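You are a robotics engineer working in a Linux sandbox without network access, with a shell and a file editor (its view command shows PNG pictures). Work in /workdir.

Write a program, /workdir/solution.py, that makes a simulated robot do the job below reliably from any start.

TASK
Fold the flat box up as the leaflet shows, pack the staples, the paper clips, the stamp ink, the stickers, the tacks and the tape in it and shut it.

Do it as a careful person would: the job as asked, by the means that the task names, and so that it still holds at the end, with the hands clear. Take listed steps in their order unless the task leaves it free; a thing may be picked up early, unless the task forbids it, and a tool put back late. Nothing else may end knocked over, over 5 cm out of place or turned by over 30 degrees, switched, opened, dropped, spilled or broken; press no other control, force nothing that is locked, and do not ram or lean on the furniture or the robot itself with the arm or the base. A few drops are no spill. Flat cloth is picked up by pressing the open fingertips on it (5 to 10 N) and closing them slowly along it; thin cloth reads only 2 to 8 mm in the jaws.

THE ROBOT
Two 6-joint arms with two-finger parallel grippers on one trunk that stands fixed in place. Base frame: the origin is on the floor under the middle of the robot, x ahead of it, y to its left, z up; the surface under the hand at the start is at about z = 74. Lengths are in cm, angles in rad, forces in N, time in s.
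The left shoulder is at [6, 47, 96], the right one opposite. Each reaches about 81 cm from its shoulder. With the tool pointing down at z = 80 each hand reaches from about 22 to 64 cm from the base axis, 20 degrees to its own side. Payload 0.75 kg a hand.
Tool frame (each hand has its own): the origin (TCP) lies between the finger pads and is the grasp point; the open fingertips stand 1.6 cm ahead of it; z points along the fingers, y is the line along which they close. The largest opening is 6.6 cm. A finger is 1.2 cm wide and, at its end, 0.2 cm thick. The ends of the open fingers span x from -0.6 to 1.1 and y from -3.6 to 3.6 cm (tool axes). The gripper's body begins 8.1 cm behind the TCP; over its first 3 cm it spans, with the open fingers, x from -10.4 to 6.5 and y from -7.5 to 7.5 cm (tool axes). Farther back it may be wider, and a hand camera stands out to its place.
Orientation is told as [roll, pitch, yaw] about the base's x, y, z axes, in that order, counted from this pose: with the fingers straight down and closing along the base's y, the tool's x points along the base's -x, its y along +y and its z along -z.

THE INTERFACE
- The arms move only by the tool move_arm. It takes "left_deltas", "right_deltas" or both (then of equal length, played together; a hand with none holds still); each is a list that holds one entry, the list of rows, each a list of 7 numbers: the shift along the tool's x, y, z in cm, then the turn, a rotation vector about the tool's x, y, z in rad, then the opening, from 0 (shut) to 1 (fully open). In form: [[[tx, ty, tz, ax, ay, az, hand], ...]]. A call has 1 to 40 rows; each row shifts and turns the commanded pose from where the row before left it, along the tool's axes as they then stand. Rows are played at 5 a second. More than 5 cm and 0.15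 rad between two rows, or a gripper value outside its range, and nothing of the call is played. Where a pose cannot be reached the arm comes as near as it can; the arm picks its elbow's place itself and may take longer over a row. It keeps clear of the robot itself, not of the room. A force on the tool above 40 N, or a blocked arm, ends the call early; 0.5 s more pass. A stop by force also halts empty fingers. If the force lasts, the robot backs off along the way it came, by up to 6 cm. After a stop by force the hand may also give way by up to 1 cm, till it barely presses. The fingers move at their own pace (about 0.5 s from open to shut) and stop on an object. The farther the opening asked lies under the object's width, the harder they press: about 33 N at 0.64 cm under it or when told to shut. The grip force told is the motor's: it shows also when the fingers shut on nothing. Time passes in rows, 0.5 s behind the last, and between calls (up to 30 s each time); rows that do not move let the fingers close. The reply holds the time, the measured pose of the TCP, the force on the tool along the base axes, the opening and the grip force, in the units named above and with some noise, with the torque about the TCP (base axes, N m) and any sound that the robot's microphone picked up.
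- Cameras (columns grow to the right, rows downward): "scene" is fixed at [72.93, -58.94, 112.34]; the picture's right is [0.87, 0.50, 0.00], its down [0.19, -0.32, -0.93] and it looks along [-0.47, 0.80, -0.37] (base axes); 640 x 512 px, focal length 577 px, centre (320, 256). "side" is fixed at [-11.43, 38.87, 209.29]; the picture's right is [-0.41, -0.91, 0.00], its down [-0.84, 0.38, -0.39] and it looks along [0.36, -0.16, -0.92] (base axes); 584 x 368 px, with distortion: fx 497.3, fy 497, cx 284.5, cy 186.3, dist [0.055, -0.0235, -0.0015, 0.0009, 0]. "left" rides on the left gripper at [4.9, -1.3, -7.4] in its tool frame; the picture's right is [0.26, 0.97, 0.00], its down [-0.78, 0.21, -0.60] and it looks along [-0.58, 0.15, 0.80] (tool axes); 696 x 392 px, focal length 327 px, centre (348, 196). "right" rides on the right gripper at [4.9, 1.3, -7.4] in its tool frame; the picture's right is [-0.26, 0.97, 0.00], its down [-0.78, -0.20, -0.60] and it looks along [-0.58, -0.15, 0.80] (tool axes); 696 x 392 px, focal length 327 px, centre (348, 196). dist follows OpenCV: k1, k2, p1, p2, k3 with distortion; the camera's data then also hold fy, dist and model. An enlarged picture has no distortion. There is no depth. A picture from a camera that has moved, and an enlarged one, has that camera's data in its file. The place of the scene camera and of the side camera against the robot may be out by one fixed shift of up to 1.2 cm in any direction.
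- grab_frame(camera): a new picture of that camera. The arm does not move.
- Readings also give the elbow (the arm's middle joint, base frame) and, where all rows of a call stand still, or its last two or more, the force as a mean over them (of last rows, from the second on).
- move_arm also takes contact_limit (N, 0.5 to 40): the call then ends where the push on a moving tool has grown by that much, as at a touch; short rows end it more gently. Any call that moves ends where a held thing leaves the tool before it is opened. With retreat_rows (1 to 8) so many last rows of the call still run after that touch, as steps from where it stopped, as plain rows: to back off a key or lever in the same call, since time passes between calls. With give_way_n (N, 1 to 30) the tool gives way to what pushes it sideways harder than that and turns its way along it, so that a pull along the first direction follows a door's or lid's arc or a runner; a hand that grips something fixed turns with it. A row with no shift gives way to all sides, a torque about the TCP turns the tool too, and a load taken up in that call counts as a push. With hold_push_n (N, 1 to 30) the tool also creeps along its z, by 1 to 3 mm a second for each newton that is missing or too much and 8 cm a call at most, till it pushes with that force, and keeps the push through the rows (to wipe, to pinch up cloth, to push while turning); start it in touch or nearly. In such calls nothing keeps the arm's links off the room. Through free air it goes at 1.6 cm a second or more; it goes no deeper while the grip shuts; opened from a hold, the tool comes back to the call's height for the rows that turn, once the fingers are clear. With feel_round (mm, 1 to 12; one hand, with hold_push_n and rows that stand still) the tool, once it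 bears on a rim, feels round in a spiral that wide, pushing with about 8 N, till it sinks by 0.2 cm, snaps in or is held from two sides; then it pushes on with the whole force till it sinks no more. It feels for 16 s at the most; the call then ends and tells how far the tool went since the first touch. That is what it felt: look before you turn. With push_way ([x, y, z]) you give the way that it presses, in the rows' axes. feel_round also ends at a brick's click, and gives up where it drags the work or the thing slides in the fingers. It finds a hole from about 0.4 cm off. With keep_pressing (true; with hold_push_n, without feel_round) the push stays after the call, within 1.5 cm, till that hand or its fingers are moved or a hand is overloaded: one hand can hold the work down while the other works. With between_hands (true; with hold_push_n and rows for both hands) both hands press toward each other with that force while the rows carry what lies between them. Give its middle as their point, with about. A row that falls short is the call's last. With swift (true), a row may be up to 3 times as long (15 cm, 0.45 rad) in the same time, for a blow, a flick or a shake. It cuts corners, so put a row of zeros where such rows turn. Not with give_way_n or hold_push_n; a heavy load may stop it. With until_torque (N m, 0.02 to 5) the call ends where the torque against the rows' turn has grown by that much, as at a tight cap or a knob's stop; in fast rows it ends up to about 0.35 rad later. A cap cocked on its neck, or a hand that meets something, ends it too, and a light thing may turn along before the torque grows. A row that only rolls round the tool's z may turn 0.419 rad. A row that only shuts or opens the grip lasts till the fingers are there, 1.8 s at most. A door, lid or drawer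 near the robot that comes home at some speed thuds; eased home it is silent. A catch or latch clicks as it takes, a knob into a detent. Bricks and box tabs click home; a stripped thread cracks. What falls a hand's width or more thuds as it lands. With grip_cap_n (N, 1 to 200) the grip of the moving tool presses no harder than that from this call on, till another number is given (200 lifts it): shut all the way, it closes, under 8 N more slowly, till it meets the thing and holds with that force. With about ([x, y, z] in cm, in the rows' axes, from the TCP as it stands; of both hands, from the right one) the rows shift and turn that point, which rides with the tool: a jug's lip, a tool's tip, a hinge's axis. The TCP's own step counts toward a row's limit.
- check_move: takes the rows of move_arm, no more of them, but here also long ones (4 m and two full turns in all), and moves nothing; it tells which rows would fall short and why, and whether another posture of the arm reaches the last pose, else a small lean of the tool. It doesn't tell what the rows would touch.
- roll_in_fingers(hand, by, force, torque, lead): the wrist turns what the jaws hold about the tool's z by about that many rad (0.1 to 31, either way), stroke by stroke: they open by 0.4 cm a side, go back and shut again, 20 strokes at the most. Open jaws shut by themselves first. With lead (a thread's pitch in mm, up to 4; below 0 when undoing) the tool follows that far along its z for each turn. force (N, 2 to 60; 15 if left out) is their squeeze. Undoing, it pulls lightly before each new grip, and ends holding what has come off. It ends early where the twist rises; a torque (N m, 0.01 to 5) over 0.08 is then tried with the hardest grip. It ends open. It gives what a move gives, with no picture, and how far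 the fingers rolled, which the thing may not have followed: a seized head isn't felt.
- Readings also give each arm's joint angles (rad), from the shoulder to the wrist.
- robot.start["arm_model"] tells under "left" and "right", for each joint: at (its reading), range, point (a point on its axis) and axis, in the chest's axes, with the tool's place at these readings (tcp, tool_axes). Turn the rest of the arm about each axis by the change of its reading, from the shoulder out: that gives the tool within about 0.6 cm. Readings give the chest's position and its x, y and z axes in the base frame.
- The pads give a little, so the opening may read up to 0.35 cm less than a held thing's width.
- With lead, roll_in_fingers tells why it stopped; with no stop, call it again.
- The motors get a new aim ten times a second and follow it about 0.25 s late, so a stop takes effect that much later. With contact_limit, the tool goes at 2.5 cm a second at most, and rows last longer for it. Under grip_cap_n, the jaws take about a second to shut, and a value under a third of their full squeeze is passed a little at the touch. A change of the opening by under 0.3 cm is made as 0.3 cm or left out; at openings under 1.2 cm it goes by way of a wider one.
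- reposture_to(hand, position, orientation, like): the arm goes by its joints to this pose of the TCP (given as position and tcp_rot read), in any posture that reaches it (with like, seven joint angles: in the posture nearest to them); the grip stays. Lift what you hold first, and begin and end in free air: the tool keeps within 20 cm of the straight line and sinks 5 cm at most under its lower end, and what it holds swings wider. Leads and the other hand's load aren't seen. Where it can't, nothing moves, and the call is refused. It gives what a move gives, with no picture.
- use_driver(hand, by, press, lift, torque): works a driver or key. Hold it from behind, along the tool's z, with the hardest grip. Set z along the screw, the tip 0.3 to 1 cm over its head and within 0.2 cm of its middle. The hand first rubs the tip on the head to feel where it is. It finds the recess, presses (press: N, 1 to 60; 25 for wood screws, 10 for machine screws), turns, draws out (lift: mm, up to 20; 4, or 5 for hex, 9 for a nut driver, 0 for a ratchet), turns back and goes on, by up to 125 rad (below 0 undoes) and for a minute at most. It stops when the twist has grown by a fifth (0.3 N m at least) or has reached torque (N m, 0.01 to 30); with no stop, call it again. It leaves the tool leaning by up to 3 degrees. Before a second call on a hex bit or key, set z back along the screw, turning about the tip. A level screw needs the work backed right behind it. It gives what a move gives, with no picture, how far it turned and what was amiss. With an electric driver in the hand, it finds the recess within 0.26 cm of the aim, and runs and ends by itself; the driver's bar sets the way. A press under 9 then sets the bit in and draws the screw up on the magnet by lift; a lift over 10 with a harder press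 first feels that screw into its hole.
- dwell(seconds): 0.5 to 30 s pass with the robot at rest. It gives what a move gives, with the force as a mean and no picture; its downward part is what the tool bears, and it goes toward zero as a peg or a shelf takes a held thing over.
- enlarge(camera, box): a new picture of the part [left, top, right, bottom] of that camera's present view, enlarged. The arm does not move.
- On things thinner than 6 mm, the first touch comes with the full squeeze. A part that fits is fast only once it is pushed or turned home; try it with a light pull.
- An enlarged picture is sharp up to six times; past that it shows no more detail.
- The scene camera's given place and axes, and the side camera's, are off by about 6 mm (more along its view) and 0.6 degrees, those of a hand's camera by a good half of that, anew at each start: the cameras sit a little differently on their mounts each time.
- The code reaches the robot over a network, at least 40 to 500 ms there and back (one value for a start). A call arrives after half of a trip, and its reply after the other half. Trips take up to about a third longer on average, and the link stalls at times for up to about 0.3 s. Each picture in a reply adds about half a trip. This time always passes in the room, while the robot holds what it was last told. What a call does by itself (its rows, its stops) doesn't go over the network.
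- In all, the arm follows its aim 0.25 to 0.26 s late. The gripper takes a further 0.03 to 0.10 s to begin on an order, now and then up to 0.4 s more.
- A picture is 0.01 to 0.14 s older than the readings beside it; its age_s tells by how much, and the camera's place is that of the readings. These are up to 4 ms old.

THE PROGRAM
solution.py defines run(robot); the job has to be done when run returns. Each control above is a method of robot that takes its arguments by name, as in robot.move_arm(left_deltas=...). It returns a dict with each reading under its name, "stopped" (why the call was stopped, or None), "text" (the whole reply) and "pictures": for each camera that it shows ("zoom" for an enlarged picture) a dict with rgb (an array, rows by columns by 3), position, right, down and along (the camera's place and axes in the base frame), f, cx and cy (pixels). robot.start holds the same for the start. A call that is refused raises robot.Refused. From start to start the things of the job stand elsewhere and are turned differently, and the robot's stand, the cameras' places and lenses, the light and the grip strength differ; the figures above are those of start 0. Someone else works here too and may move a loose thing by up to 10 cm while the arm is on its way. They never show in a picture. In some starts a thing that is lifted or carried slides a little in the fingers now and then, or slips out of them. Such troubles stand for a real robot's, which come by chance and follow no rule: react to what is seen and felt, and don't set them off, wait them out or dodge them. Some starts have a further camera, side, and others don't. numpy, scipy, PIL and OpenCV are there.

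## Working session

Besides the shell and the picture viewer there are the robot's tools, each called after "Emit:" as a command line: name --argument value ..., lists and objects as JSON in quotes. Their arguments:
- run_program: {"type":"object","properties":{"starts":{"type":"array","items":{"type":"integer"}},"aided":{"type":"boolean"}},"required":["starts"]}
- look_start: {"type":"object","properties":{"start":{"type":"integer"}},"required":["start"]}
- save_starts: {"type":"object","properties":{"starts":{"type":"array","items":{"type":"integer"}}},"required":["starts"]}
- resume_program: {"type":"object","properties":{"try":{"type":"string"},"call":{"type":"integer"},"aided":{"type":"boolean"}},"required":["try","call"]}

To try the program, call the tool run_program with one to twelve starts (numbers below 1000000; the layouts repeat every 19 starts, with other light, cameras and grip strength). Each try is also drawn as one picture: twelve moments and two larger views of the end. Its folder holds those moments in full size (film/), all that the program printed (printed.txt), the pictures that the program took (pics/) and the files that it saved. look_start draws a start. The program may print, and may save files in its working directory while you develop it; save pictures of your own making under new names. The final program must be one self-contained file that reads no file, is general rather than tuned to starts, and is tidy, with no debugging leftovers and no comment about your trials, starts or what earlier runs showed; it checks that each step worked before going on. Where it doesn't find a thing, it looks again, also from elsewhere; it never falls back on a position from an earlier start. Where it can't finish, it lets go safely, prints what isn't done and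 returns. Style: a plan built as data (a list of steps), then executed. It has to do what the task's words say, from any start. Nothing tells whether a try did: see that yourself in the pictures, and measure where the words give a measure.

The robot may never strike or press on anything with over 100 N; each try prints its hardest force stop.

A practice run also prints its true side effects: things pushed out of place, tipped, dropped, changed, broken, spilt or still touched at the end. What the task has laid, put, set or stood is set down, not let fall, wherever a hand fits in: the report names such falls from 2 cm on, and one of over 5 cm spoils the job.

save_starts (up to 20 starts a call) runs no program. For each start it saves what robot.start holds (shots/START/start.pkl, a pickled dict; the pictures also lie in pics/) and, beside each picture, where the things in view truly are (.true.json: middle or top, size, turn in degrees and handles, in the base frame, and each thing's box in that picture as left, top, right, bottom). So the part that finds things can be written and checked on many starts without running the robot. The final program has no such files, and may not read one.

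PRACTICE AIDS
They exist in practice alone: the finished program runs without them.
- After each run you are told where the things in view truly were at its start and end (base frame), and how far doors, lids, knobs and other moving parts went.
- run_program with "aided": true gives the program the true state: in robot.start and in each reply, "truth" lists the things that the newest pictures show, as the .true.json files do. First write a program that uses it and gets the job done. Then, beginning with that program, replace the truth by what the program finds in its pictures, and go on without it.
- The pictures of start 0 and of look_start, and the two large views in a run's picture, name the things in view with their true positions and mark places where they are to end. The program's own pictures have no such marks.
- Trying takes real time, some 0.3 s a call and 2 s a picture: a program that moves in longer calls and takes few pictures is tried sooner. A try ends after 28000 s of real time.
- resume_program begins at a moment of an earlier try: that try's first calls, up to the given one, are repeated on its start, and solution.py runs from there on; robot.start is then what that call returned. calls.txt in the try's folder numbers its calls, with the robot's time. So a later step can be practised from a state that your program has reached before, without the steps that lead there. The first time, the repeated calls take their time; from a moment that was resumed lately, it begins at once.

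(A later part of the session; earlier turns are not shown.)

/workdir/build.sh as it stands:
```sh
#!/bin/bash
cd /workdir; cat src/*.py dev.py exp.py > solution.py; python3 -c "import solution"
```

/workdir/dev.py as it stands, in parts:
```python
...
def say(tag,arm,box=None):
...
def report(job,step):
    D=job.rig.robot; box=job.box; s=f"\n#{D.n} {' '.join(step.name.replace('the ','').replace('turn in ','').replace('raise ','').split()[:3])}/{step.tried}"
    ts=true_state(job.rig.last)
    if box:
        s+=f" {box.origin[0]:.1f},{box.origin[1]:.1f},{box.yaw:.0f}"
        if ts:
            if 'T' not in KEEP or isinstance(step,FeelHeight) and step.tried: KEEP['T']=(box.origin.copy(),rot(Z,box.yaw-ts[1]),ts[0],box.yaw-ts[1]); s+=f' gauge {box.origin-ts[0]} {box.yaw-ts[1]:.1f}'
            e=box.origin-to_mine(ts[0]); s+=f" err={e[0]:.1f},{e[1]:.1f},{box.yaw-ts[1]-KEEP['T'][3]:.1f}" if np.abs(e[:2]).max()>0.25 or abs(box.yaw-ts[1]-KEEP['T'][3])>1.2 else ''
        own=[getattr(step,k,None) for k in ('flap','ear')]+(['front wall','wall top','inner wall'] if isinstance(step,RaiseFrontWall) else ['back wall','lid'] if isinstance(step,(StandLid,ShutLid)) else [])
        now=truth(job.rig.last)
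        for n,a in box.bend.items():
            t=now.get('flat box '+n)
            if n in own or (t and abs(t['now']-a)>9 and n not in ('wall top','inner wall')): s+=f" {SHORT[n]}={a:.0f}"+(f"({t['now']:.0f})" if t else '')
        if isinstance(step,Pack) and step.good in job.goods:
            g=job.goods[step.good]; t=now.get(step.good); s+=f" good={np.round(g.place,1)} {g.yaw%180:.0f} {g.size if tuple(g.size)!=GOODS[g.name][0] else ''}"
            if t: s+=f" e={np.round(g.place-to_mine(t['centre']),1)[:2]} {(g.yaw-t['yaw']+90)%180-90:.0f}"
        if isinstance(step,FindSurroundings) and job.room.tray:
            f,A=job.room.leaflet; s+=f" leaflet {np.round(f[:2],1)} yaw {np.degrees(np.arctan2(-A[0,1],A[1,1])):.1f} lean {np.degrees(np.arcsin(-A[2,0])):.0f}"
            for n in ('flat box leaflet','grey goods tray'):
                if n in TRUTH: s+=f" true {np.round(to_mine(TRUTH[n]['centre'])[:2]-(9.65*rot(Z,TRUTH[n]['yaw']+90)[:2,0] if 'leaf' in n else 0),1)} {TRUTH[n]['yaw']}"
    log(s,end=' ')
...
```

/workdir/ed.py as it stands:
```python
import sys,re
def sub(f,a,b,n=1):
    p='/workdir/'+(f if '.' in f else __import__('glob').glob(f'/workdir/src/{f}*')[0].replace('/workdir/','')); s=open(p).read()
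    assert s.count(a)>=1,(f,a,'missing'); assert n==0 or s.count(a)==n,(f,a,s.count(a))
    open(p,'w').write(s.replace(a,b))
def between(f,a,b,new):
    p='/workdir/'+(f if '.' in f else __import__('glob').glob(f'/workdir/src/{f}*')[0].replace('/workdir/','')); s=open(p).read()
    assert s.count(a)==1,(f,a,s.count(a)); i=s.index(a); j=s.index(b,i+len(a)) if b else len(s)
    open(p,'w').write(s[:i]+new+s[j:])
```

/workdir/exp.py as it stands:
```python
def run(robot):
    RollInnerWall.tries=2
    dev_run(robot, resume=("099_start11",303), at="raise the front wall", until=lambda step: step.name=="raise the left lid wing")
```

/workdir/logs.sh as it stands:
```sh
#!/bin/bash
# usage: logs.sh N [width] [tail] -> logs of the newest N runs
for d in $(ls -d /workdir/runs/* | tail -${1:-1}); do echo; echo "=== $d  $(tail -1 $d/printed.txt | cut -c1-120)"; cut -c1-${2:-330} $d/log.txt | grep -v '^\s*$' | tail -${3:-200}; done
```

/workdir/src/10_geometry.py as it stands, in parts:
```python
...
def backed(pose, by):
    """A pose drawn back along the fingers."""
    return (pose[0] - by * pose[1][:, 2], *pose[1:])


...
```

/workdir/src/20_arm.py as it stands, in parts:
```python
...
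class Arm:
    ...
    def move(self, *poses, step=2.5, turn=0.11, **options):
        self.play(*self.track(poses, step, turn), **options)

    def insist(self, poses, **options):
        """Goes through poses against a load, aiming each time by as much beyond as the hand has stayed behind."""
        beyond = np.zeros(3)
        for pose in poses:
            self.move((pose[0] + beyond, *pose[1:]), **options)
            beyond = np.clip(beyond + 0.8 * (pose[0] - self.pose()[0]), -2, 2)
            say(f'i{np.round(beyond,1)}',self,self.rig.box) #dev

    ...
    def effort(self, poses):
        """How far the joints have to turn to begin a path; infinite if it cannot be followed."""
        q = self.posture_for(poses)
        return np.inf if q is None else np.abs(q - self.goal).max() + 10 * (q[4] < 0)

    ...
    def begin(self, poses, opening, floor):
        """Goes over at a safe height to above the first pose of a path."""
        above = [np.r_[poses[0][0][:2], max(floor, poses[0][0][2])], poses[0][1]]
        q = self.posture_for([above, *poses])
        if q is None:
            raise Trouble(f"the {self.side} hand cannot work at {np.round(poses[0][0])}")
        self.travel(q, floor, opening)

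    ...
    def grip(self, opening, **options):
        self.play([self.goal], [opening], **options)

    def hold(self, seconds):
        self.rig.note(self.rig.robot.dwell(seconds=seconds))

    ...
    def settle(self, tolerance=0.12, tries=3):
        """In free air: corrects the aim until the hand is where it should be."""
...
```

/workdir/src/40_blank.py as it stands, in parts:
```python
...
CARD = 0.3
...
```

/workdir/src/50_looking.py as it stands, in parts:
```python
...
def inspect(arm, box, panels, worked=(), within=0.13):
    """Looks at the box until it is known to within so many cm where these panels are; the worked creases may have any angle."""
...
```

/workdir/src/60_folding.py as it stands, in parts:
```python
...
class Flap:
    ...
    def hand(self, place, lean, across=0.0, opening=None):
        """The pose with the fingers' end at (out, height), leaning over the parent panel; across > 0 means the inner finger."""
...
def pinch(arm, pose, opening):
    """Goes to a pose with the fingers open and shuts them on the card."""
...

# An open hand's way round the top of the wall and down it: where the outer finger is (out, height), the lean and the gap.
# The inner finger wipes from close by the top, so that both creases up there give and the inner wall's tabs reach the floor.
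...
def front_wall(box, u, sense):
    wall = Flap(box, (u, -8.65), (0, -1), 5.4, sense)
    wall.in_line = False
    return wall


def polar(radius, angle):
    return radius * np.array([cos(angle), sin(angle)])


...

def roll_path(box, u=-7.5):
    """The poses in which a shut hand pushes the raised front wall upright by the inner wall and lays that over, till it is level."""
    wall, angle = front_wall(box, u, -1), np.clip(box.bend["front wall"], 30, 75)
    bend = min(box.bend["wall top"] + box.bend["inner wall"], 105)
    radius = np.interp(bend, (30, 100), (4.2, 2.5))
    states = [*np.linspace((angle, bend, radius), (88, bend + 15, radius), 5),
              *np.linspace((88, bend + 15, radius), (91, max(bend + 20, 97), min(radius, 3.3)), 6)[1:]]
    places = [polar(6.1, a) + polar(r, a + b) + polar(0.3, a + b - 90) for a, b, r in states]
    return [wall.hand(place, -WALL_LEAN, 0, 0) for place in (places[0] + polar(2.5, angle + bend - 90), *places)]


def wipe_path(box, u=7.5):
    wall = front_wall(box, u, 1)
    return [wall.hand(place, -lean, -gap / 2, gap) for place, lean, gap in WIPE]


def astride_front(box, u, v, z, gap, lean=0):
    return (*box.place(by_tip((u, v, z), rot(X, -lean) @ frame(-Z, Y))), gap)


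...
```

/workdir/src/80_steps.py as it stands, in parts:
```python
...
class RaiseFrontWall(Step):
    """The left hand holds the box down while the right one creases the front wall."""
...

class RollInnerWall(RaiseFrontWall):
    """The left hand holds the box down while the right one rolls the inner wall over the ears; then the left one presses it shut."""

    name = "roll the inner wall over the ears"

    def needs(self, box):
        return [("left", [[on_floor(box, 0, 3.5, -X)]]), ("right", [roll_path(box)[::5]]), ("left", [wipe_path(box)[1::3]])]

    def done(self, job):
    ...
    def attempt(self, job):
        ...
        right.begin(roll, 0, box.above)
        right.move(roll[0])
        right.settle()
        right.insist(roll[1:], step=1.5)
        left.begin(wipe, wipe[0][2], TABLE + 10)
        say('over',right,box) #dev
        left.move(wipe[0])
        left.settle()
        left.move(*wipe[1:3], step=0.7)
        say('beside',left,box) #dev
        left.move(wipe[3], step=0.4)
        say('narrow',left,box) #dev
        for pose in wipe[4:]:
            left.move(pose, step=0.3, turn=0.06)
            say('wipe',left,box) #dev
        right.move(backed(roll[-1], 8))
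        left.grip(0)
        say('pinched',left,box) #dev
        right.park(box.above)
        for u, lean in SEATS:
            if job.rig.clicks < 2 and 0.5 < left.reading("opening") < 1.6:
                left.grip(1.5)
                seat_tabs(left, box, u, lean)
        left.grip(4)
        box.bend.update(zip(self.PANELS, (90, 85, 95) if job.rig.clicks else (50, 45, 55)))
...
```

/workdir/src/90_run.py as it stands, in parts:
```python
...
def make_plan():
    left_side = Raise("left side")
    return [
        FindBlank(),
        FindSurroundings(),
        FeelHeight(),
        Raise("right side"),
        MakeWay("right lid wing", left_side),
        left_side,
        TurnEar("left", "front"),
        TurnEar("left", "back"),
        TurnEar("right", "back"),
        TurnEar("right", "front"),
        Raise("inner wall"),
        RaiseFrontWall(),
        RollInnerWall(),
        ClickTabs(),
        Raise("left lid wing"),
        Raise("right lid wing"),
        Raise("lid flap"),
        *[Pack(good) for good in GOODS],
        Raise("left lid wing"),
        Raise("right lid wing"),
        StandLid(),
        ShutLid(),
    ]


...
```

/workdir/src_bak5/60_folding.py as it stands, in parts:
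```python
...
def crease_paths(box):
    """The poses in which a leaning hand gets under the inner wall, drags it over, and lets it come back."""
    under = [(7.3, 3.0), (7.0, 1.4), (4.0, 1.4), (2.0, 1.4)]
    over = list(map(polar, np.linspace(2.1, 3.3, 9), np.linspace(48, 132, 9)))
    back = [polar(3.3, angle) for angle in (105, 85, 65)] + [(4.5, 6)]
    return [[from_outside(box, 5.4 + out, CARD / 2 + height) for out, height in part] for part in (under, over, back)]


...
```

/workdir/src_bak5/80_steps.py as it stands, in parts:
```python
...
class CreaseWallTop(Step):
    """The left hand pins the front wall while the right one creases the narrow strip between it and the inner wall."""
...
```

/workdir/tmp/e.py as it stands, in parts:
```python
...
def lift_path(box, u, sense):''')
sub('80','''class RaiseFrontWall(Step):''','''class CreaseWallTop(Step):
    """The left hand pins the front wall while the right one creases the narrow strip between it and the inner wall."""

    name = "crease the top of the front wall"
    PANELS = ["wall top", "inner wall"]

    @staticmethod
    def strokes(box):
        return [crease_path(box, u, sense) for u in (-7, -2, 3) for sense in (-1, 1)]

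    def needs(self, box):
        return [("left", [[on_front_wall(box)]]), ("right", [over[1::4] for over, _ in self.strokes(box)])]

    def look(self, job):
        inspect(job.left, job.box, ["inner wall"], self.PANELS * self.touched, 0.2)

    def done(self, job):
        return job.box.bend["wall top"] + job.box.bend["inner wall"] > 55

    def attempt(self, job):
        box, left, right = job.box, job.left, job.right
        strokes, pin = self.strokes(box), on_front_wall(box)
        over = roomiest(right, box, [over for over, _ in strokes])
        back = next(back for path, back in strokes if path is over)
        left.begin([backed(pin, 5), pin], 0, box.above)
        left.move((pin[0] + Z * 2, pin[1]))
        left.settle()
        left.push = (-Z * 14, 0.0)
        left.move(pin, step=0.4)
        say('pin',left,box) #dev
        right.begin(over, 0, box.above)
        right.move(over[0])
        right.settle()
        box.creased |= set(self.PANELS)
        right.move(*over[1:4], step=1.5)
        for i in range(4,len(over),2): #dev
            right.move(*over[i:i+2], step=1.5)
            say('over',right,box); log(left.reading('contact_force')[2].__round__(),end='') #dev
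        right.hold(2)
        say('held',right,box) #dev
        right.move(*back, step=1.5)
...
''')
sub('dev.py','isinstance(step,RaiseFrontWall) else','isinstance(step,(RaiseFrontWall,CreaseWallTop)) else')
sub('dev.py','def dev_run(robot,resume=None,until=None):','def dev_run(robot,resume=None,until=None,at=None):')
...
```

```bash
cd /workdir && cat > e_.py <<'EOF'
from ed import *
between('60',"# An open hand's way round the top",'SEATS = ','''# How far outside and inside the front wall the fingers are, and how high, as they wipe the inner wall down to it.
WIPE = ((1.6, 3.0, 8.0), (1.6, 3.0, 5.1), (0.15, 3.0, 4.9), (0.15, 2.9, 3.7), (0.15, 2.3, 2.7), (0.15, 1.6, 1.8), (0.15, 1.1, 0.9))
''')
between('60','def wipe_path(','def astride_front(','''def wipe_path(box, u=7.5):
    return [astride_front(box, u, -8.65 + (inner - outer) / 2, z, inner + outer) for outer, inner, z in WIPE]


''')
sub('60','def roll_path(box','''def crease_paths(box, sense):
    """The poses in which a hand pinches the inner wall down to the crease atop the front wall, bends that, and lets it come back."""
    wall, angle = front_wall(box, 0, sense), box.bend["front wall"]
    way = angle + box.bend["wall top"] + box.bend["inner wall"]
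    parts = [(angle, way)], np.linspace((angle, way), (36, 138), 7)[1:], [(40, 120), (42, 104)]
    return [[wall.hand(polar(5.4, a) - polar(0.4, b) + [0, CARD / 2], b - 90, 0, 0) for a, b in part] for part in parts]


def roll_path(box''')
sub('60',"max(bend + 20, 97)","max(bend + 20, 103)")
sub('80','class RollInnerWall(','''class CreaseWallTop(Step):
    """The inner wall hangs on two creases, and only the outer one gives by itself: the other one is bent between the fingers."""

    name = "crease the top of the front wall"
    PANELS = ["wall top", "inner wall"]

    @staticmethod
    def key_poses(box, sense):
        (hold,), over, _ = crease_paths(box, sense)
        return [backed(hold, 7.5), hold, over[-1]]

    def needs(self, box):
        return [("left", [self.key_poses(box, sense) for sense in (1, -1)])]

    def look(self, job):
        inspect(job.left, job.box, ["front wall", "inner wall"], ["front wall", *self.PANELS] * self.touched, 0.2)

    def done(self, job):
        return self.touched and job.box.bend["wall top"] + job.box.bend["inner wall"] > 48

    def attempt(self, job):
        box, arm = job.box, job.left
        sense = min((1, -1), key=lambda k: arm.effort(self.key_poses(box, k)))
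        (hold,), over, back = crease_paths(box, sense)
        job.rig.box=box #dev
        arm.begin(self.key_poses(box, sense), 3.0, box.above)
        arm.move(backed(hold[:2], 7.5), hold[:2])
        arm.settle()
        pinch(arm, hold, 3.0)
        say('hold',arm,box) #dev
        arm.insist(over)
        arm.hold(2)
        say('held',arm,box) #dev
        arm.move(*back)
        arm.grip(3.0)
        arm.move(backed(back[-1][:2], 7))
        say('off',arm,box) #dev
        box.bend.update({"front wall": 42, "wall top": 44, "inner wall": 20})


class RollInnerWall(''')
between('80','''        left.move(*wipe[1:3], step=0.7)''','''        left.grip(0)''','''        left.move(*wipe[1:3], step=0.7)
        say('beside',left,box) #dev
        left.insist(wipe[3:5], step=0.4)
        right.move(backed(roll[-1], 8))
        left.insist(wipe[5:], step=0.4)
''')
sub('80',"wipe_path(box)[1::3]","wipe_path(box)[1::5]")
sub('90','''        RaiseFrontWall(),
''','''        RaiseFrontWall(),
        CreaseWallTop(),
''')
sub('dev.py','isinstance(step,RaiseFrontWall)','isinstance(step,(RaiseFrontWall,CreaseWallTop))')
sub('exp.py','RollInnerWall.tries=2','RollInnerWall.tries=1')
EOF
python3 e_.py && ./build.sh && python3 tmp/sim.py 11 2>&1 | cut -c1-300
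```

```text
11: done t=1093 cpu=13 
   feel how high the box lies: touches 6 
   turn in the right front ear: [43. 24. -3.] -> [38. 26. -4.] m0.3 -> 3.4 
   raise the front wall: [38. 26. -4.] -> [38. 22. -7.] m0.3 -> 2.7 
   roll the inner wall over the ears: [38. 22. -7.] -> [40. 20. -2.] m-1.4 -> 2.4 stapl:r[30  0] stapl:l[45 15] paper:r[30  0] paper:l[34 15] stamp:r[30  0] stamp:l[40 21] stick:r[30  0] stick:l[46 20] tacks:l[34 21] tape:r[31  0] tape:l[40 15]
   worst {}
```

Emit:
resume_program --try "099_start11" --call 303 --aided true

```text
start 11: the program ran to its end; ended at 788 s after 104 calls; force stops 1, the hardest at 42 N; side effects: none; picture: runs/105_start11/film.png
truly, at the start (base frame, cm): flat box middle [42.7, 23.6, 74.1], turned -3.0 degrees; staples middle [33.3, -20.1, 75.3], turned -22.0 degrees; flat box inside top [42.7, 23.8, 74.3], turned -3.0 degrees; paper clips middle [41.3, -23.9, 75.4], turned -29.0 degrees; stamp ink middle [36.6, -13.1, 75.7], turned -23.0 degrees; stickers middle [44.6, -16.8, 75.3], turned -27.0 degrees; tacks middle [39.9, -6.0, 75.4], turned -20.0 degrees; tape middle [47.9, -9.7, 75.3], turned -28.0 degrees; grey goods tray middle [40.6, -14.9, 74.6], turned -25.0 degrees; flat box left front ear middle [29.3, 13.0, 74.1], turned to -0.0 degrees (shut 90.0, open 0.0); flat box inner wall middle [41.8, 6.4, 74.1], turned to -0.0 degrees (shut 90.0, open 0.0); flat box wall top middle [41.9, 9.3, 74.1], turned to -0.0 degrees (shut 90.0, open 0.0); flat box front wall middle [42.1, 12.3, 74.1], turned to -0.0 degrees (shut 90.0, open 0.0); flat box left side middle [29.9, 24.3, 74.1], turned to 0.0 degrees (shut 90.0, open 0.0); flat box right front ear middle [54.9, 11.7, 74.1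], turned to -0.0 degrees (shut 90.0, open 0.0); flat box left back ear middle [30.5, 35.5, 74.1], turned to 0.0 degrees (shut 90.0, open 0.0)
truly, at the end (base frame, cm): flat box middle [40.2, 20.9, 74.1], turned 0.0 degrees; staples middle [33.3, -20.1, 75.3], turned -22.0 degrees; flat box inside top [40.2, 21.1, 74.3], turned 0.0 degrees; paper clips middle [41.3, -23.9, 75.4], turned -29.0 degrees; stamp ink middle [36.6, -13.1, 75.7], turned -23.0 degrees; stickers middle [44.6, -16.8, 75.3], turned -27.0 degrees; tacks middle [39.9, -6.0, 75.4], turned -20.0 degrees; tape middle [47.9, -9.7, 75.3], turned -28.0 degrees; flat box left back ear middle [33.0, 29.5, 76.8], turned to 84.3 degrees (shut 90.0, open 0.0); flat box left lid wing middle [28.4, 43.4, 74.2], turned to 0.3 degrees (shut 90.0, open 0.0); flat box lid middle [40.2, 43.1, 74.1], turned to 0.0 degrees (shut 90.0, open 0.0); flat box back wall middle [40.2, 32.3, 74.1], turned to 0.0 degrees (shut 90.0, open 0.0); flat box right back ear middle [47.4, 29.6, 76.8], turned to 84.7 degrees (shut 90.0, open 0.0); flat box left side middle [30.1, 20.9, 76.8], turned to 90.1 degrees (shut 90.0, open 0.0); flat box lid flap middle [40.1, 53.4, 74.2], turned to 0.1 degrees (shut 90.0, open 0.0); grey goods tray middle [40.6, -14.9, 74.6], turned -25.0 degrees
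truly, parts that move: flat box left front ear turns from 90 (shut) to 0 (open) degrees: -0 at the start, -0 to 88.9 on the way, 86.7 at the end; flat box inner wall turns from 90 (shut) to 0 (open) degrees: -0 at the start, -0 to 39 on the way, 21.8 at the end; flat box wall top turns from 90 (shut) to 0 (open) degrees: -0 at the start, -0 to 94.1 on the way, 52.7 at the end; flat box front wall turns from 90 (shut) to 0 (open) degrees: -0 at the start, -0.1 to 80.5 on the way, 42.4 at the end; flat box left side turns from 90 (shut) to 0 (open) degrees: 0 at the start, 0 to 90.4 on the way, 90.1 at the end; flat box right front ear turns from 90 (shut) to 0 (open) degrees: -0 at the start, -0 to 88.6 on the way, 86.7 at the end; flat box left back ear turns from 90 (shut) to 0 (open) degrees: 0 at the start, 0 to 84.5 on the way, 84.3 at the end; flat box right side turns from 90 (shut) to 0 (open) degrees: 90.8 at the start, 88.2 to 90.8 on the way, 90.1 at the end
```

```bash
cd /workdir && ./logs.sh 1 150 90
```

```text
=== /workdir/runs/105_start11  
 @303 .
#305 front wall/0 42.8,37.3,-5 FW=0(-0) WT=0(4) IW=22(20) 
  slide [42.83 37.27 -4.82] -> [37.25 23.   -6.  ] margin -inf -> 2.5
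.
#316 front wall/0 37.0,23.2,-6 FW=0(0) WT=0(4) IW=22(20) 
   under -19.1,0.4 F=-5,4 o=0.0  IW=20 LBE=84 RBE=85 WT=4 LS=90 RS=89 
   half -16.2,6.4 F=-1,-3 o=0.0  IW=34 WT=12 LFE=86 FW=20 
   up -6.9,9.5 F=-6,2 o=0.0  FW=80 ..
#336 front wall/1 37.0,23.2,-6 FW=39(42) WT=18(6) IW=11(22)  @336 
#336 crease top of/0 37.0,23.2,-6 FW=39(42) WT=18(6) IW=11(22) 
   hold -12.7,3.3 F=0,6 o=0.4  WT=18 IW=19 FW=40 RFE=86 
   i[-0.2 -0.2 -0.7] -12.6,4.0 F=-0,6 o=0.4 db=0.2,-0.9,0 WT=22 IW=15 FW=52 
   i[-0.3  0.1 -1.1] -13.2,3.6 F=-1,6 o=0.5 db=0.2,-0.9,0 WT=44 FW=42 
   i[-0.4  0.4 -1.4] -13.4,3.4 F=-2,7 o=0.5 db=0.2,-0.9,0 WT=61 FW=39 
   i[-0.2  0.7 -1.3] -13.4,3.0 F=-3,4 o=0.2 db=0.1,-0.4,0 WT=77 FW=30 
   i[-0.1  0.9 -1. ] -13.5,2.7 F=-4,6 o=0.3  WT=88 IW=19 FW=27 
   i[-0.   0.8 -0.9] -13.2,2.9 F=-2,7 o=0.3  WT=93 
   held -13.2,3.0 F=-3,7 o=0.3  FW=30 
   off -11.0,10.2 F=-0,-1 o=3.0  IW=16 WT=53 FW=37 .
#354 crease top of/1 36.8,23.1,-7 FW=38(37) WT=42(53) IW=29(16)  @354 
#354 roll inner wall/0 36.8,23.1,-7 FW=38(37) WT=42(53) IW=29(16) 
  slide [36.83 23.07 -6.83] -> [40. 20. -2.] margin -1.6 -> 2.4
.
#365 roll inner wall/0 39.6,20.0,-2 FW=38(37) WT=42(53) IW=29(16) 
   i[-0.  -0.  -0.1] -12.7,7.0 F=-4,0 o=0.0   
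   i[-0.3  0.1 -0.1] -11.1,7.5 F=-4,1 o=0.0  IW=20 FW=45 
   i[-0.4  0.3 -0.2] -9.4,7.8 F=-5,1 o=0.0  WT=56 FW=54 
   i[-0.4  0.3 -0.2] -7.4,7.4 F=-4,1 o=0.0  IW=24 WT=64 FW=64 
   i[-0.5  0.3 -0.3] -5.7,6.8 F=-5,2 o=0.0  WT=72 FW=69 
   i[-0.5  0.2 -0.4] -5.4,6.7 F=-4,2 o=0.0  IW=27 
   i[-0.5  0.2 -0.5] -5.5,6.3 F=-0,2 o=0.0  WT=77 
   i[-0.6  0.1 -0.5] -5.3,6.2 F=-0,2 o=0.0   
   i[-0.6 -0.  -0.7] -5.3,6.1 F=2,5 o=0.0  IW=30 
   i[-0.6 -0.1 -1. ] -5.2,6.0 F=1,4 o=0.0   
   over -5.3,5.8 F=0,4 o=0.0  IW=33 
   beside -7.8,5.7 F=-4,2 o=3.1   
   i[-0.1  0.4 -1.5] -7.8,5.6 F=4,20 o=3.1  IW=38 <<#392 stopped in row 6 (left hand): the force on the tool passed its limit at 42 N >> 
  !! TROUBLE the left hand was stopped on its way
..
#406 roll inner wall/1 40.1,21.0,0 err=0.3,0.5,-0.4 FW=48(42) WT=0(53) IW=74(22) 
FAILED roll the inner wall over the ears the left hand was stopped on its way
t 787.5
```

```bash
cd /workdir && wc -l src/*.py dev.py exp.py && cat exp.py && cat src/60_folding.py
```

```text
   183 src/10_geometry.py
    43 src/15_room.py
   289 src/20_arm.py
    81 src/30_view.py
   108 src/40_blank.py
   143 src/45_matching.py
   169 src/50_looking.py
   287 src/60_folding.py
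   170 src/70_goods.py
   125 src/75_placing.py
   545 src/80_steps.py
    71 src/90_run.py
   110 dev.py
     3 exp.py
  2327 total
def run(robot):
    RollInnerWall.tries=1
    dev_run(robot, resume=("099_start11",303), at="raise the front wall", until=lambda step: step.name=="raise the left lid wing")
# ---------------------------------------------------------------- folding flaps

PIN_FORCE = 16  # Pressed much harder, a leaning finger sinks into the card and sticks in it.


def rest_after(angle):
    """Where a crease springs back to after it has been bent so far."""
    return 0.59 * angle


class Flap:
    """A flap that rises from a panel lying on the table, and one place along its crease to work at."""

    def __init__(self, box, crease, out, width, sense=1):
        self.box, self.width, self.sense, self.force = box, width, sense, 0.0
        self.hinge, self.out = np.array([*crease, 0.0]), np.array([*out, 0.0])
        self.in_line = unit((box.at(self.hinge) - SHOULDER["left"]) * [1, 1, 0]) @ box.axes @ self.out > cos(22)

    def edge(self, angle, short=0.0):
        """How far out and how high the flap's underside is at its free edge."""
        along, off = self.width - short, CARD / 2
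        return np.array([along * cos(angle) + off * sin(angle), off + along * sin(angle) - off * cos(angle)])

    def hand(self, place, lean, across=0.0, opening=None):
        """The pose with the fingers' end at (out, height), leaning over the parent panel; across > 0 means the inner finger."""
        axes = self.box.axes @ rot(np.cross(self.out, Z), lean) @ frame(-Z, -self.sense * self.out)
        point = self.box.at(self.hinge + place[0] * self.out + place[1] * Z)
        way = unit((by_tip(point, axes, self.sense * across)[0] - SHOULDER["left"]) * [1, 1, 0])
        if self.in_line:
            aside = -np.degrees(np.arctan(np.cross(way, Z) @ axes[:, 2] / (np.cross(way, Z) @ axes[:, 0])))
            axes, point = axes @ rot(Y, aside), point + Z * 0.5 * abs(sin(aside))
        pose = by_tip(point, axes, self.sense * across)
        return pose if opening is None else (*pose, opening)

    def finger(self, arm, which):
        """How far out and how high the inner (1) or the outer (-1) finger's end is."""
        point, axes = arm.pose()
        end = point + axes @ [TIP_X, which * self.sense * arm.reading("opening") / 2, TIP_Z] - self.box.at(self.hinge)
        return np.array([end @ self.box.axes @ self.out, end[2]])

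    def key_poses(self, angle):
        """The poses that a stroke passes through, as far as room and reach go."""
        start = self.edge(angle)[0] + 0.5 - SPAN / 2 if angle else self.width - 2.8
        return [self.hand((start, 7), 0), self.hand((start, CARD / 2), -2), self.hand((-1.5, CARD), 49, 2.0, 4.0)]

    def straddle(self, arm, angle, doubt):
        """Comes down astride the flap and pins its parent; a raised flap is first drawn in by its edge. Tells where the pin is."""
        reach, height = self.edge(angle)
        wide = SPAN if angle else min(SPAN, reach + 1.3)
        beside = reach - 0.1 * height if angle else reach + (wide - reach) * 0.4
        if angle:
            arm.move(*[self.hand((reach + doubt + 0.3, z), -2, -SPAN / 2, SPAN) for z in (height + 1, 1.0)], grip_cap_n=200)
            self.hinge -= self.out * doubt
        pin = np.array([beside - wide, CARD])
        arm.move(self.hand(pin + [0, 0.8], -2, wide / 2, wide), step=1.5 if angle else 2.5, grip_cap_n=200)
        arm.settle()
        for _ in range(4):
            self.bear(arm, [self.hand(pin, -2.3, wide / 2)], wide / 4, step=0.3)
            self.hinge += Z * (self.finger(arm, 1)[1] - CARD)
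            if arm.reading("contact_force")[2] > PIN_FORCE - 4:
                break
        log(tell(f'dz {self.hinge[2]:.1f} {self.force:.0f}', arm, self), end=' ')
        return pin

    def bear(self, arm, poses, across, inward=0, **options):
        """Moves through poses, a few at a time, and keeps the push of the pinning finger as it should be."""
        for first in range(0, len(poses), 5):
            self.force += 0.6 * np.clip(PIN_FORCE - arm.reading("contact_force")[2], -14, 14)
            arm.push = (-Z * self.force - self.box.axes @ self.out * inward, self.sense * across)
            arm.move(*poses[first:first + 5], **options)
            log(f"{arm.reading('contact_force')[2]:.0f}",end=' ')


def lever(arm, flap, angle, doubt, lean=49):
    """One finger holds the parent panel down while the other levers the flap up by its edge; tells how far, or None."""
    pin = flap.straddle(arm, angle, doubt)
    reach, height = flap.edge(angle)
    least = reach - 1.2
    arm.grip(least, grip_cap_n=8 if angle else 10)
    gap, reached = arm.reading("opening"), None
    if gap > least + 0.5:
        flap.hinge += flap.out * (flap.finger(arm, -1)[0] - reach + 0.1 * height + 0.1)
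        log(tell('shut', arm, flap), end=' ')
        pin[0] = flap.finger(arm, 1)[0]
        shares = np.linspace(0, 1, 15) ** 1.3
        tilting = [flap.hand(pin, share * (lean + 2.5) - 2.5, gap / 2 - 0.3 * share) for share in shares]
        flap.bear(arm, tilting, gap / 2, 0 if angle else 7, turn=0.147)
        arm.hold(2.5)
        gap, moved = arm.reading("opening"), flap.finger(arm, 1)[0] - pin[0]
        if not angle:
            flap.hinge += flap.out * moved
        else:
            pin[0] += moved
        if gap > least + 0.3 or angle:
            reached = lean + np.degrees(np.arccos(np.clip((gap + 0.5 + pin[0] * cos(lean)) / flap.width, 0, 0.9)) if angle else np.arcsin(-pin[0] * sin(lean) / flap.width))
        log(tell(f'tilt {reached and round(reached)}', arm, flap))
        arm.push, eased = Arm.push, min(gap + 1.0, SPAN)
        arm.move(flap.hand(pin, lean, gap / 2, gap), flap.hand(pin + [-0.3, 0.4], lean, eased / 2, eased), turn=0.147, grip_cap_n=200)
    arm.push = Arm.push
    arm.move(flap.hand(pin + [1.0, 2.5], 20 if reached else 0, SPAN / 2, SPAN), turn=0.147, grip_cap_n=200)
    return reached


def fold(arm, flap, angle, doubt, to, hold=6):
    """One finger holds the parent panel down while the other folds a raised flap over and lets it come back; tells how far."""
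    pin, height = flap.straddle(arm, angle, doubt), flap.edge(angle)[1]

    def between(a):
        edge, face = flap.edge(a) - pin, flap.edge(a, 1.6) - pin
        early = np.degrees(np.arctan2(edge[1], edge[0]) - np.arcsin(min(height * (1 - (a - angle) / 150) / np.linalg.norm(edge), 1)))
        lean = np.clip(np.degrees(np.arctan2(face[1], face[0])), 0, 50)
        lean = np.clip(early, 0, lean) if a < 115 else lean
        across, up = np.array([cos(lean), sin(lean)]), np.array([-sin(lean), cos(lean)])
        points = np.array([flap.edge(a, short) - pin for short in np.linspace(0, flap.width, 40)])
        points = points[points @ up > -0.05]
        gap = min(np.max(points @ across - 0.1 * points @ up) - 0.2, SPAN)
        return flap.hand(pin, lean, gap / 2, gap), edge @ across

    arc = []
    for a in np.linspace(angle, to, int((to - angle) / 9) + 2)[1:]:
        pose, room = between(a)
        if room < 0.35:
            break
        arc.append(pose)
        reached = a
    flap.bear(arm, arc, 2.0, turn=0.147, step=1.0)
    log(tell(f'over {reached:.0f}', arm, flap), end=' ')
    arm.hold(hold)
    log(tell('held', arm, flap), end=' ')
    flap.bear(arm, [between(a)[0] for a in np.linspace(reached, rest_after(reached) - 8, 6)[1:]], 2.0, turn=0.147, step=1.0)
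    log(tell('back', arm, flap))
    arm.push = Arm.push
    arm.move(flap.hand((flap.edge(rest_after(reached))[0] - 0.8, 3), 5, 0, SPAN), flap.hand((0, 7), 0), turn=0.147)
    return reached


def ear_path(box, s, t, sense, to=154):
    """The poses that pinch an ear of a raised side (s: left -1, right 1; t: front -1, back 1) and turn it in."""
    hand = "left" if s < 0 else "right"
    begin = box.bend[f"{hand} {'front' if t < 0 else 'back'} ear"]
    turning = [on_ear(box, s, t, sense, a, 80) for a in begin + (to - begin) * np.linspace(0, 1, 29)[1:] ** 0.6]
    return [on_ear(box, s, t, sense, begin, min(box.bend[f"{hand} side"], 92)), *turning]


def on_ear(box, s, t, sense, angle, side):
    tilt = rot(Y, s * (90 - side))
    point = [s * 10.15, 0, CARD / 2] + tilt @ [-s * 4.3 * sin(angle), t * (8.25 + 4.3 * cos(angle)), 3.55]
    return (*box.place(by_tip(point, tilt @ rot(Z, s * t * angle) @ frame(-Z, sense * X))), 0)


def pinch(arm, pose, opening):
    """Goes to a pose with the fingers open and shuts them on the card."""
    arm.move((*pose[:2], opening))
    arm.grip(0, grip_cap_n=200)
    if arm.reading("opening") < 0.1:
        arm.grip(opening)
        raise Trouble(f"the {arm.side} hand missed the card")


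def hold_down(arm, pose, force):
    """Presses the open fingers on the card and leaves them there."""
    arm.move(backed(pose, 0.7))
    arm.push = (-Z * force, 0.0)
    arm.move(pose, step=0.3)


def on_floor(box, u, v, across):
    return (*box.place(by_tip((u, v, CARD), frame(-Z, across))), SPAN)


# ---------------------------------------------------------------- the double front wall

# How far outside and inside the front wall the fingers are, and how high, as they wipe the inner wall down to it.
WIPE = ((1.6, 3.0, 8.0), (1.6, 3.0, 5.1), (0.15, 3.0, 4.9), (0.15, 2.9, 3.7), (0.15, 2.3, 2.7), (0.15, 1.6, 1.8), (0.15, 1.1, 0.9))
SEATS = ((6, 12), (0, 14), (-5.6, 14), (0, 18))  # Where along the wall it is rocked, and by how much.
WALL_LEAN = 40


def front_wall(box, u, sense):
    wall = Flap(box, (u, -8.65), (0, -1), 5.4, sense)
    wall.in_line = False
    return wall


def polar(radius, angle):
    return radius * np.array([cos(angle), sin(angle)])


def lift_path(box, u, sense):
    """The poses in which a leaning hand gets under the inner wall and swings the whole front wall up by it."""
    wall, angle = front_wall(box, u, sense), box.bend["front wall"]
    edge = polar(6.0, angle) + polar(5.15, angle + box.bend["wall top"] + box.bend["inner wall"])
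    radius, begin = np.linalg.norm(edge) - 1.0, np.degrees(np.arctan2(edge[1], edge[0]))
    low = max(edge[1] - 1.4, 0.7)
    places = [(edge[0] + 1.5, low + 1.5), (edge[0] + 1.2, low), (edge[0] - 0.6, low)]
    places += [polar(radius, begin + turn) for turn in np.linspace(6, 92 - angle, 7)]
    places += [polar(radius, begin + turn) for turn in (65 - angle, 45 - angle)]
    return [wall.hand(place, -WALL_LEAN, 0, 0) for place in (*places, places[-1] + [3, 2])]


def crease_paths(box, sense):
    """The poses in which a hand pinches the inner wall down to the crease atop the front wall, bends that, and lets it come back."""
    wall, angle = front_wall(box, 0, sense), box.bend["front wall"]
    way = angle + box.bend["wall top"] + box.bend["inner wall"]
    parts = [(angle, way)], np.linspace((angle, way), (36, 138), 7)[1:], [(40, 120), (42, 104)]
    return [[wall.hand(polar(5.4, a) - polar(0.4, b) + [0, CARD / 2], b - 90, 0, 0) for a, b in part] for part in parts]


def roll_path(box, u=-7.5):
    """The poses in which a shut hand pushes the raised front wall upright by the inner wall and lays that over, till it is level."""
    wall, angle = front_wall(box, u, -1), np.clip(box.bend["front wall"], 30, 75)
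    bend = min(box.bend["wall top"] + box.bend["inner wall"], 105)
    radius = np.interp(bend, (30, 100), (4.2, 2.5))
    states = [*np.linspace((angle, bend, radius), (88, bend + 15, radius), 5),
              *np.linspace((88, bend + 15, radius), (91, max(bend + 20, 103), min(radius, 3.3)), 6)[1:]]
    places = [polar(6.1, a) + polar(r, a + b) + polar(0.3, a + b - 90) for a, b, r in states]
    return [wall.hand(place, -WALL_LEAN, 0, 0) for place in (places[0] + polar(2.5, angle + bend - 90), *places)]


def wipe_path(box, u=7.5):
    return [astride_front(box, u, -8.65 + (inner - outer) / 2, z, inner + outer) for outer, inner, z in WIPE]


def astride_front(box, u, v, z, gap, lean=0):
    return (*box.place(by_tip((u, v, z), rot(X, -lean) @ frame(-Z, Y))), gap)


def seat_tabs(arm, box, u, lean):
    """Pinches the double wall at its foot and rocks it, so that the inner finger drags the tabs down into their slots."""
    upright = astride_front(box, u, -8.35, 0.8, 0)
    arm.move(upright[:2], step=1.5)
    arm.settle()
    pinch(arm, upright, arm.opening)
    say('low',arm,box) #dev
    arm.move(astride_front(box, u, -8.35, 0.8, 0, lean), turn=0.05)
    arm.hold(2)
    say('lean',arm,box) #dev
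    arm.move(upright, turn=0.08)


# ---------------------------------------------------------------- the lid

def on_lid(wall, bend, along, depth=0.0):
    """Where a spot is (y, z) that lies so far along the lid from its crease and so far off its middle plane, inwards."""
    way = wall + bend
    return np.array([8.65 + 5.4 * cos(wall) + along * cos(way) - depth * sin(way),
                     CARD / 2 + 5.4 * sin(wall) + along * sin(way) + depth * cos(way)])


def behind_lid(box, wall, bend, lean, sense, u=2.0, short=2.5):
    """The pose of a shut hand that carries the lid from behind: by its edge at first, then on its face."""
    way = max(90 - lean, wall + bend)
    place = on_lid(wall, bend, 16.5, -CARD / 2) - short * np.array([cos(way), sin(way)]) + 0.6 * np.array([cos(lean), -sin(lean)]) * sin(way)
    return (*box.place(by_tip((u, place[0], max(place[1], 0.8)), rot(X, -lean) @ frame(-Z, sense * X))), 0)


def on_wing(box, s, lift, sense):
    """The pose that pinches a wing's far end while the lid is lifted so far."""
    tilt, hinge = rot(X, lift), np.array([0, 8.65, CARD / 2])
    inward = rot(Y, -s * 7)
    point = hinge + tilt @ ([s * 9.7, 25.0 - 8.65, 0] + inward @ [0, 0, 2.4])
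    return (*box.place(by_tip(point, tilt @ inward @ rot(X, -20) @ frame(-Z, sense * X))), 0)


def on_side(box, s, v, lean, sense):
    """The pose that pinches a raised side."""
    return (*box.place(by_tip((s * 10.2, v, 3.7), rot(X, lean) @ frame(-Z, sense * X))), 0)


def from_front(box, place, sense):
    """The pose of a shut hand that leans out of the lid's way, its end at (y, z)."""
    return (*box.place(by_tip((0, *place), rot(X, 48) @ frame(-Z, sense * Y))), 0)


def on_flap(lid, bend):
    """A spot (y, z) on the outside of the lid's flap."""
    way = 90 + lid + bend
    return on_lid(90, lid, 16.4) + 3.0 * np.array([cos(way), sin(way)]) + 0.3 * np.array([sin(way), -cos(way)])


def astride_lid(box, wall, bend, sense):
    """The pose of an open hand with one finger on the lid and the other behind the back wall."""
    lean, place = np.interp(wall + bend, (65, 140), (50, 35)), on_lid(wall, bend, 5.5, -CARD / 2)
    place[0] = max(place[0], 3.6)
    return (*box.place(by_tip((0, *place), rot(X, -lean) @ frame(-Z, sense * Y), -sense * SPAN / 2)), SPAN)
```

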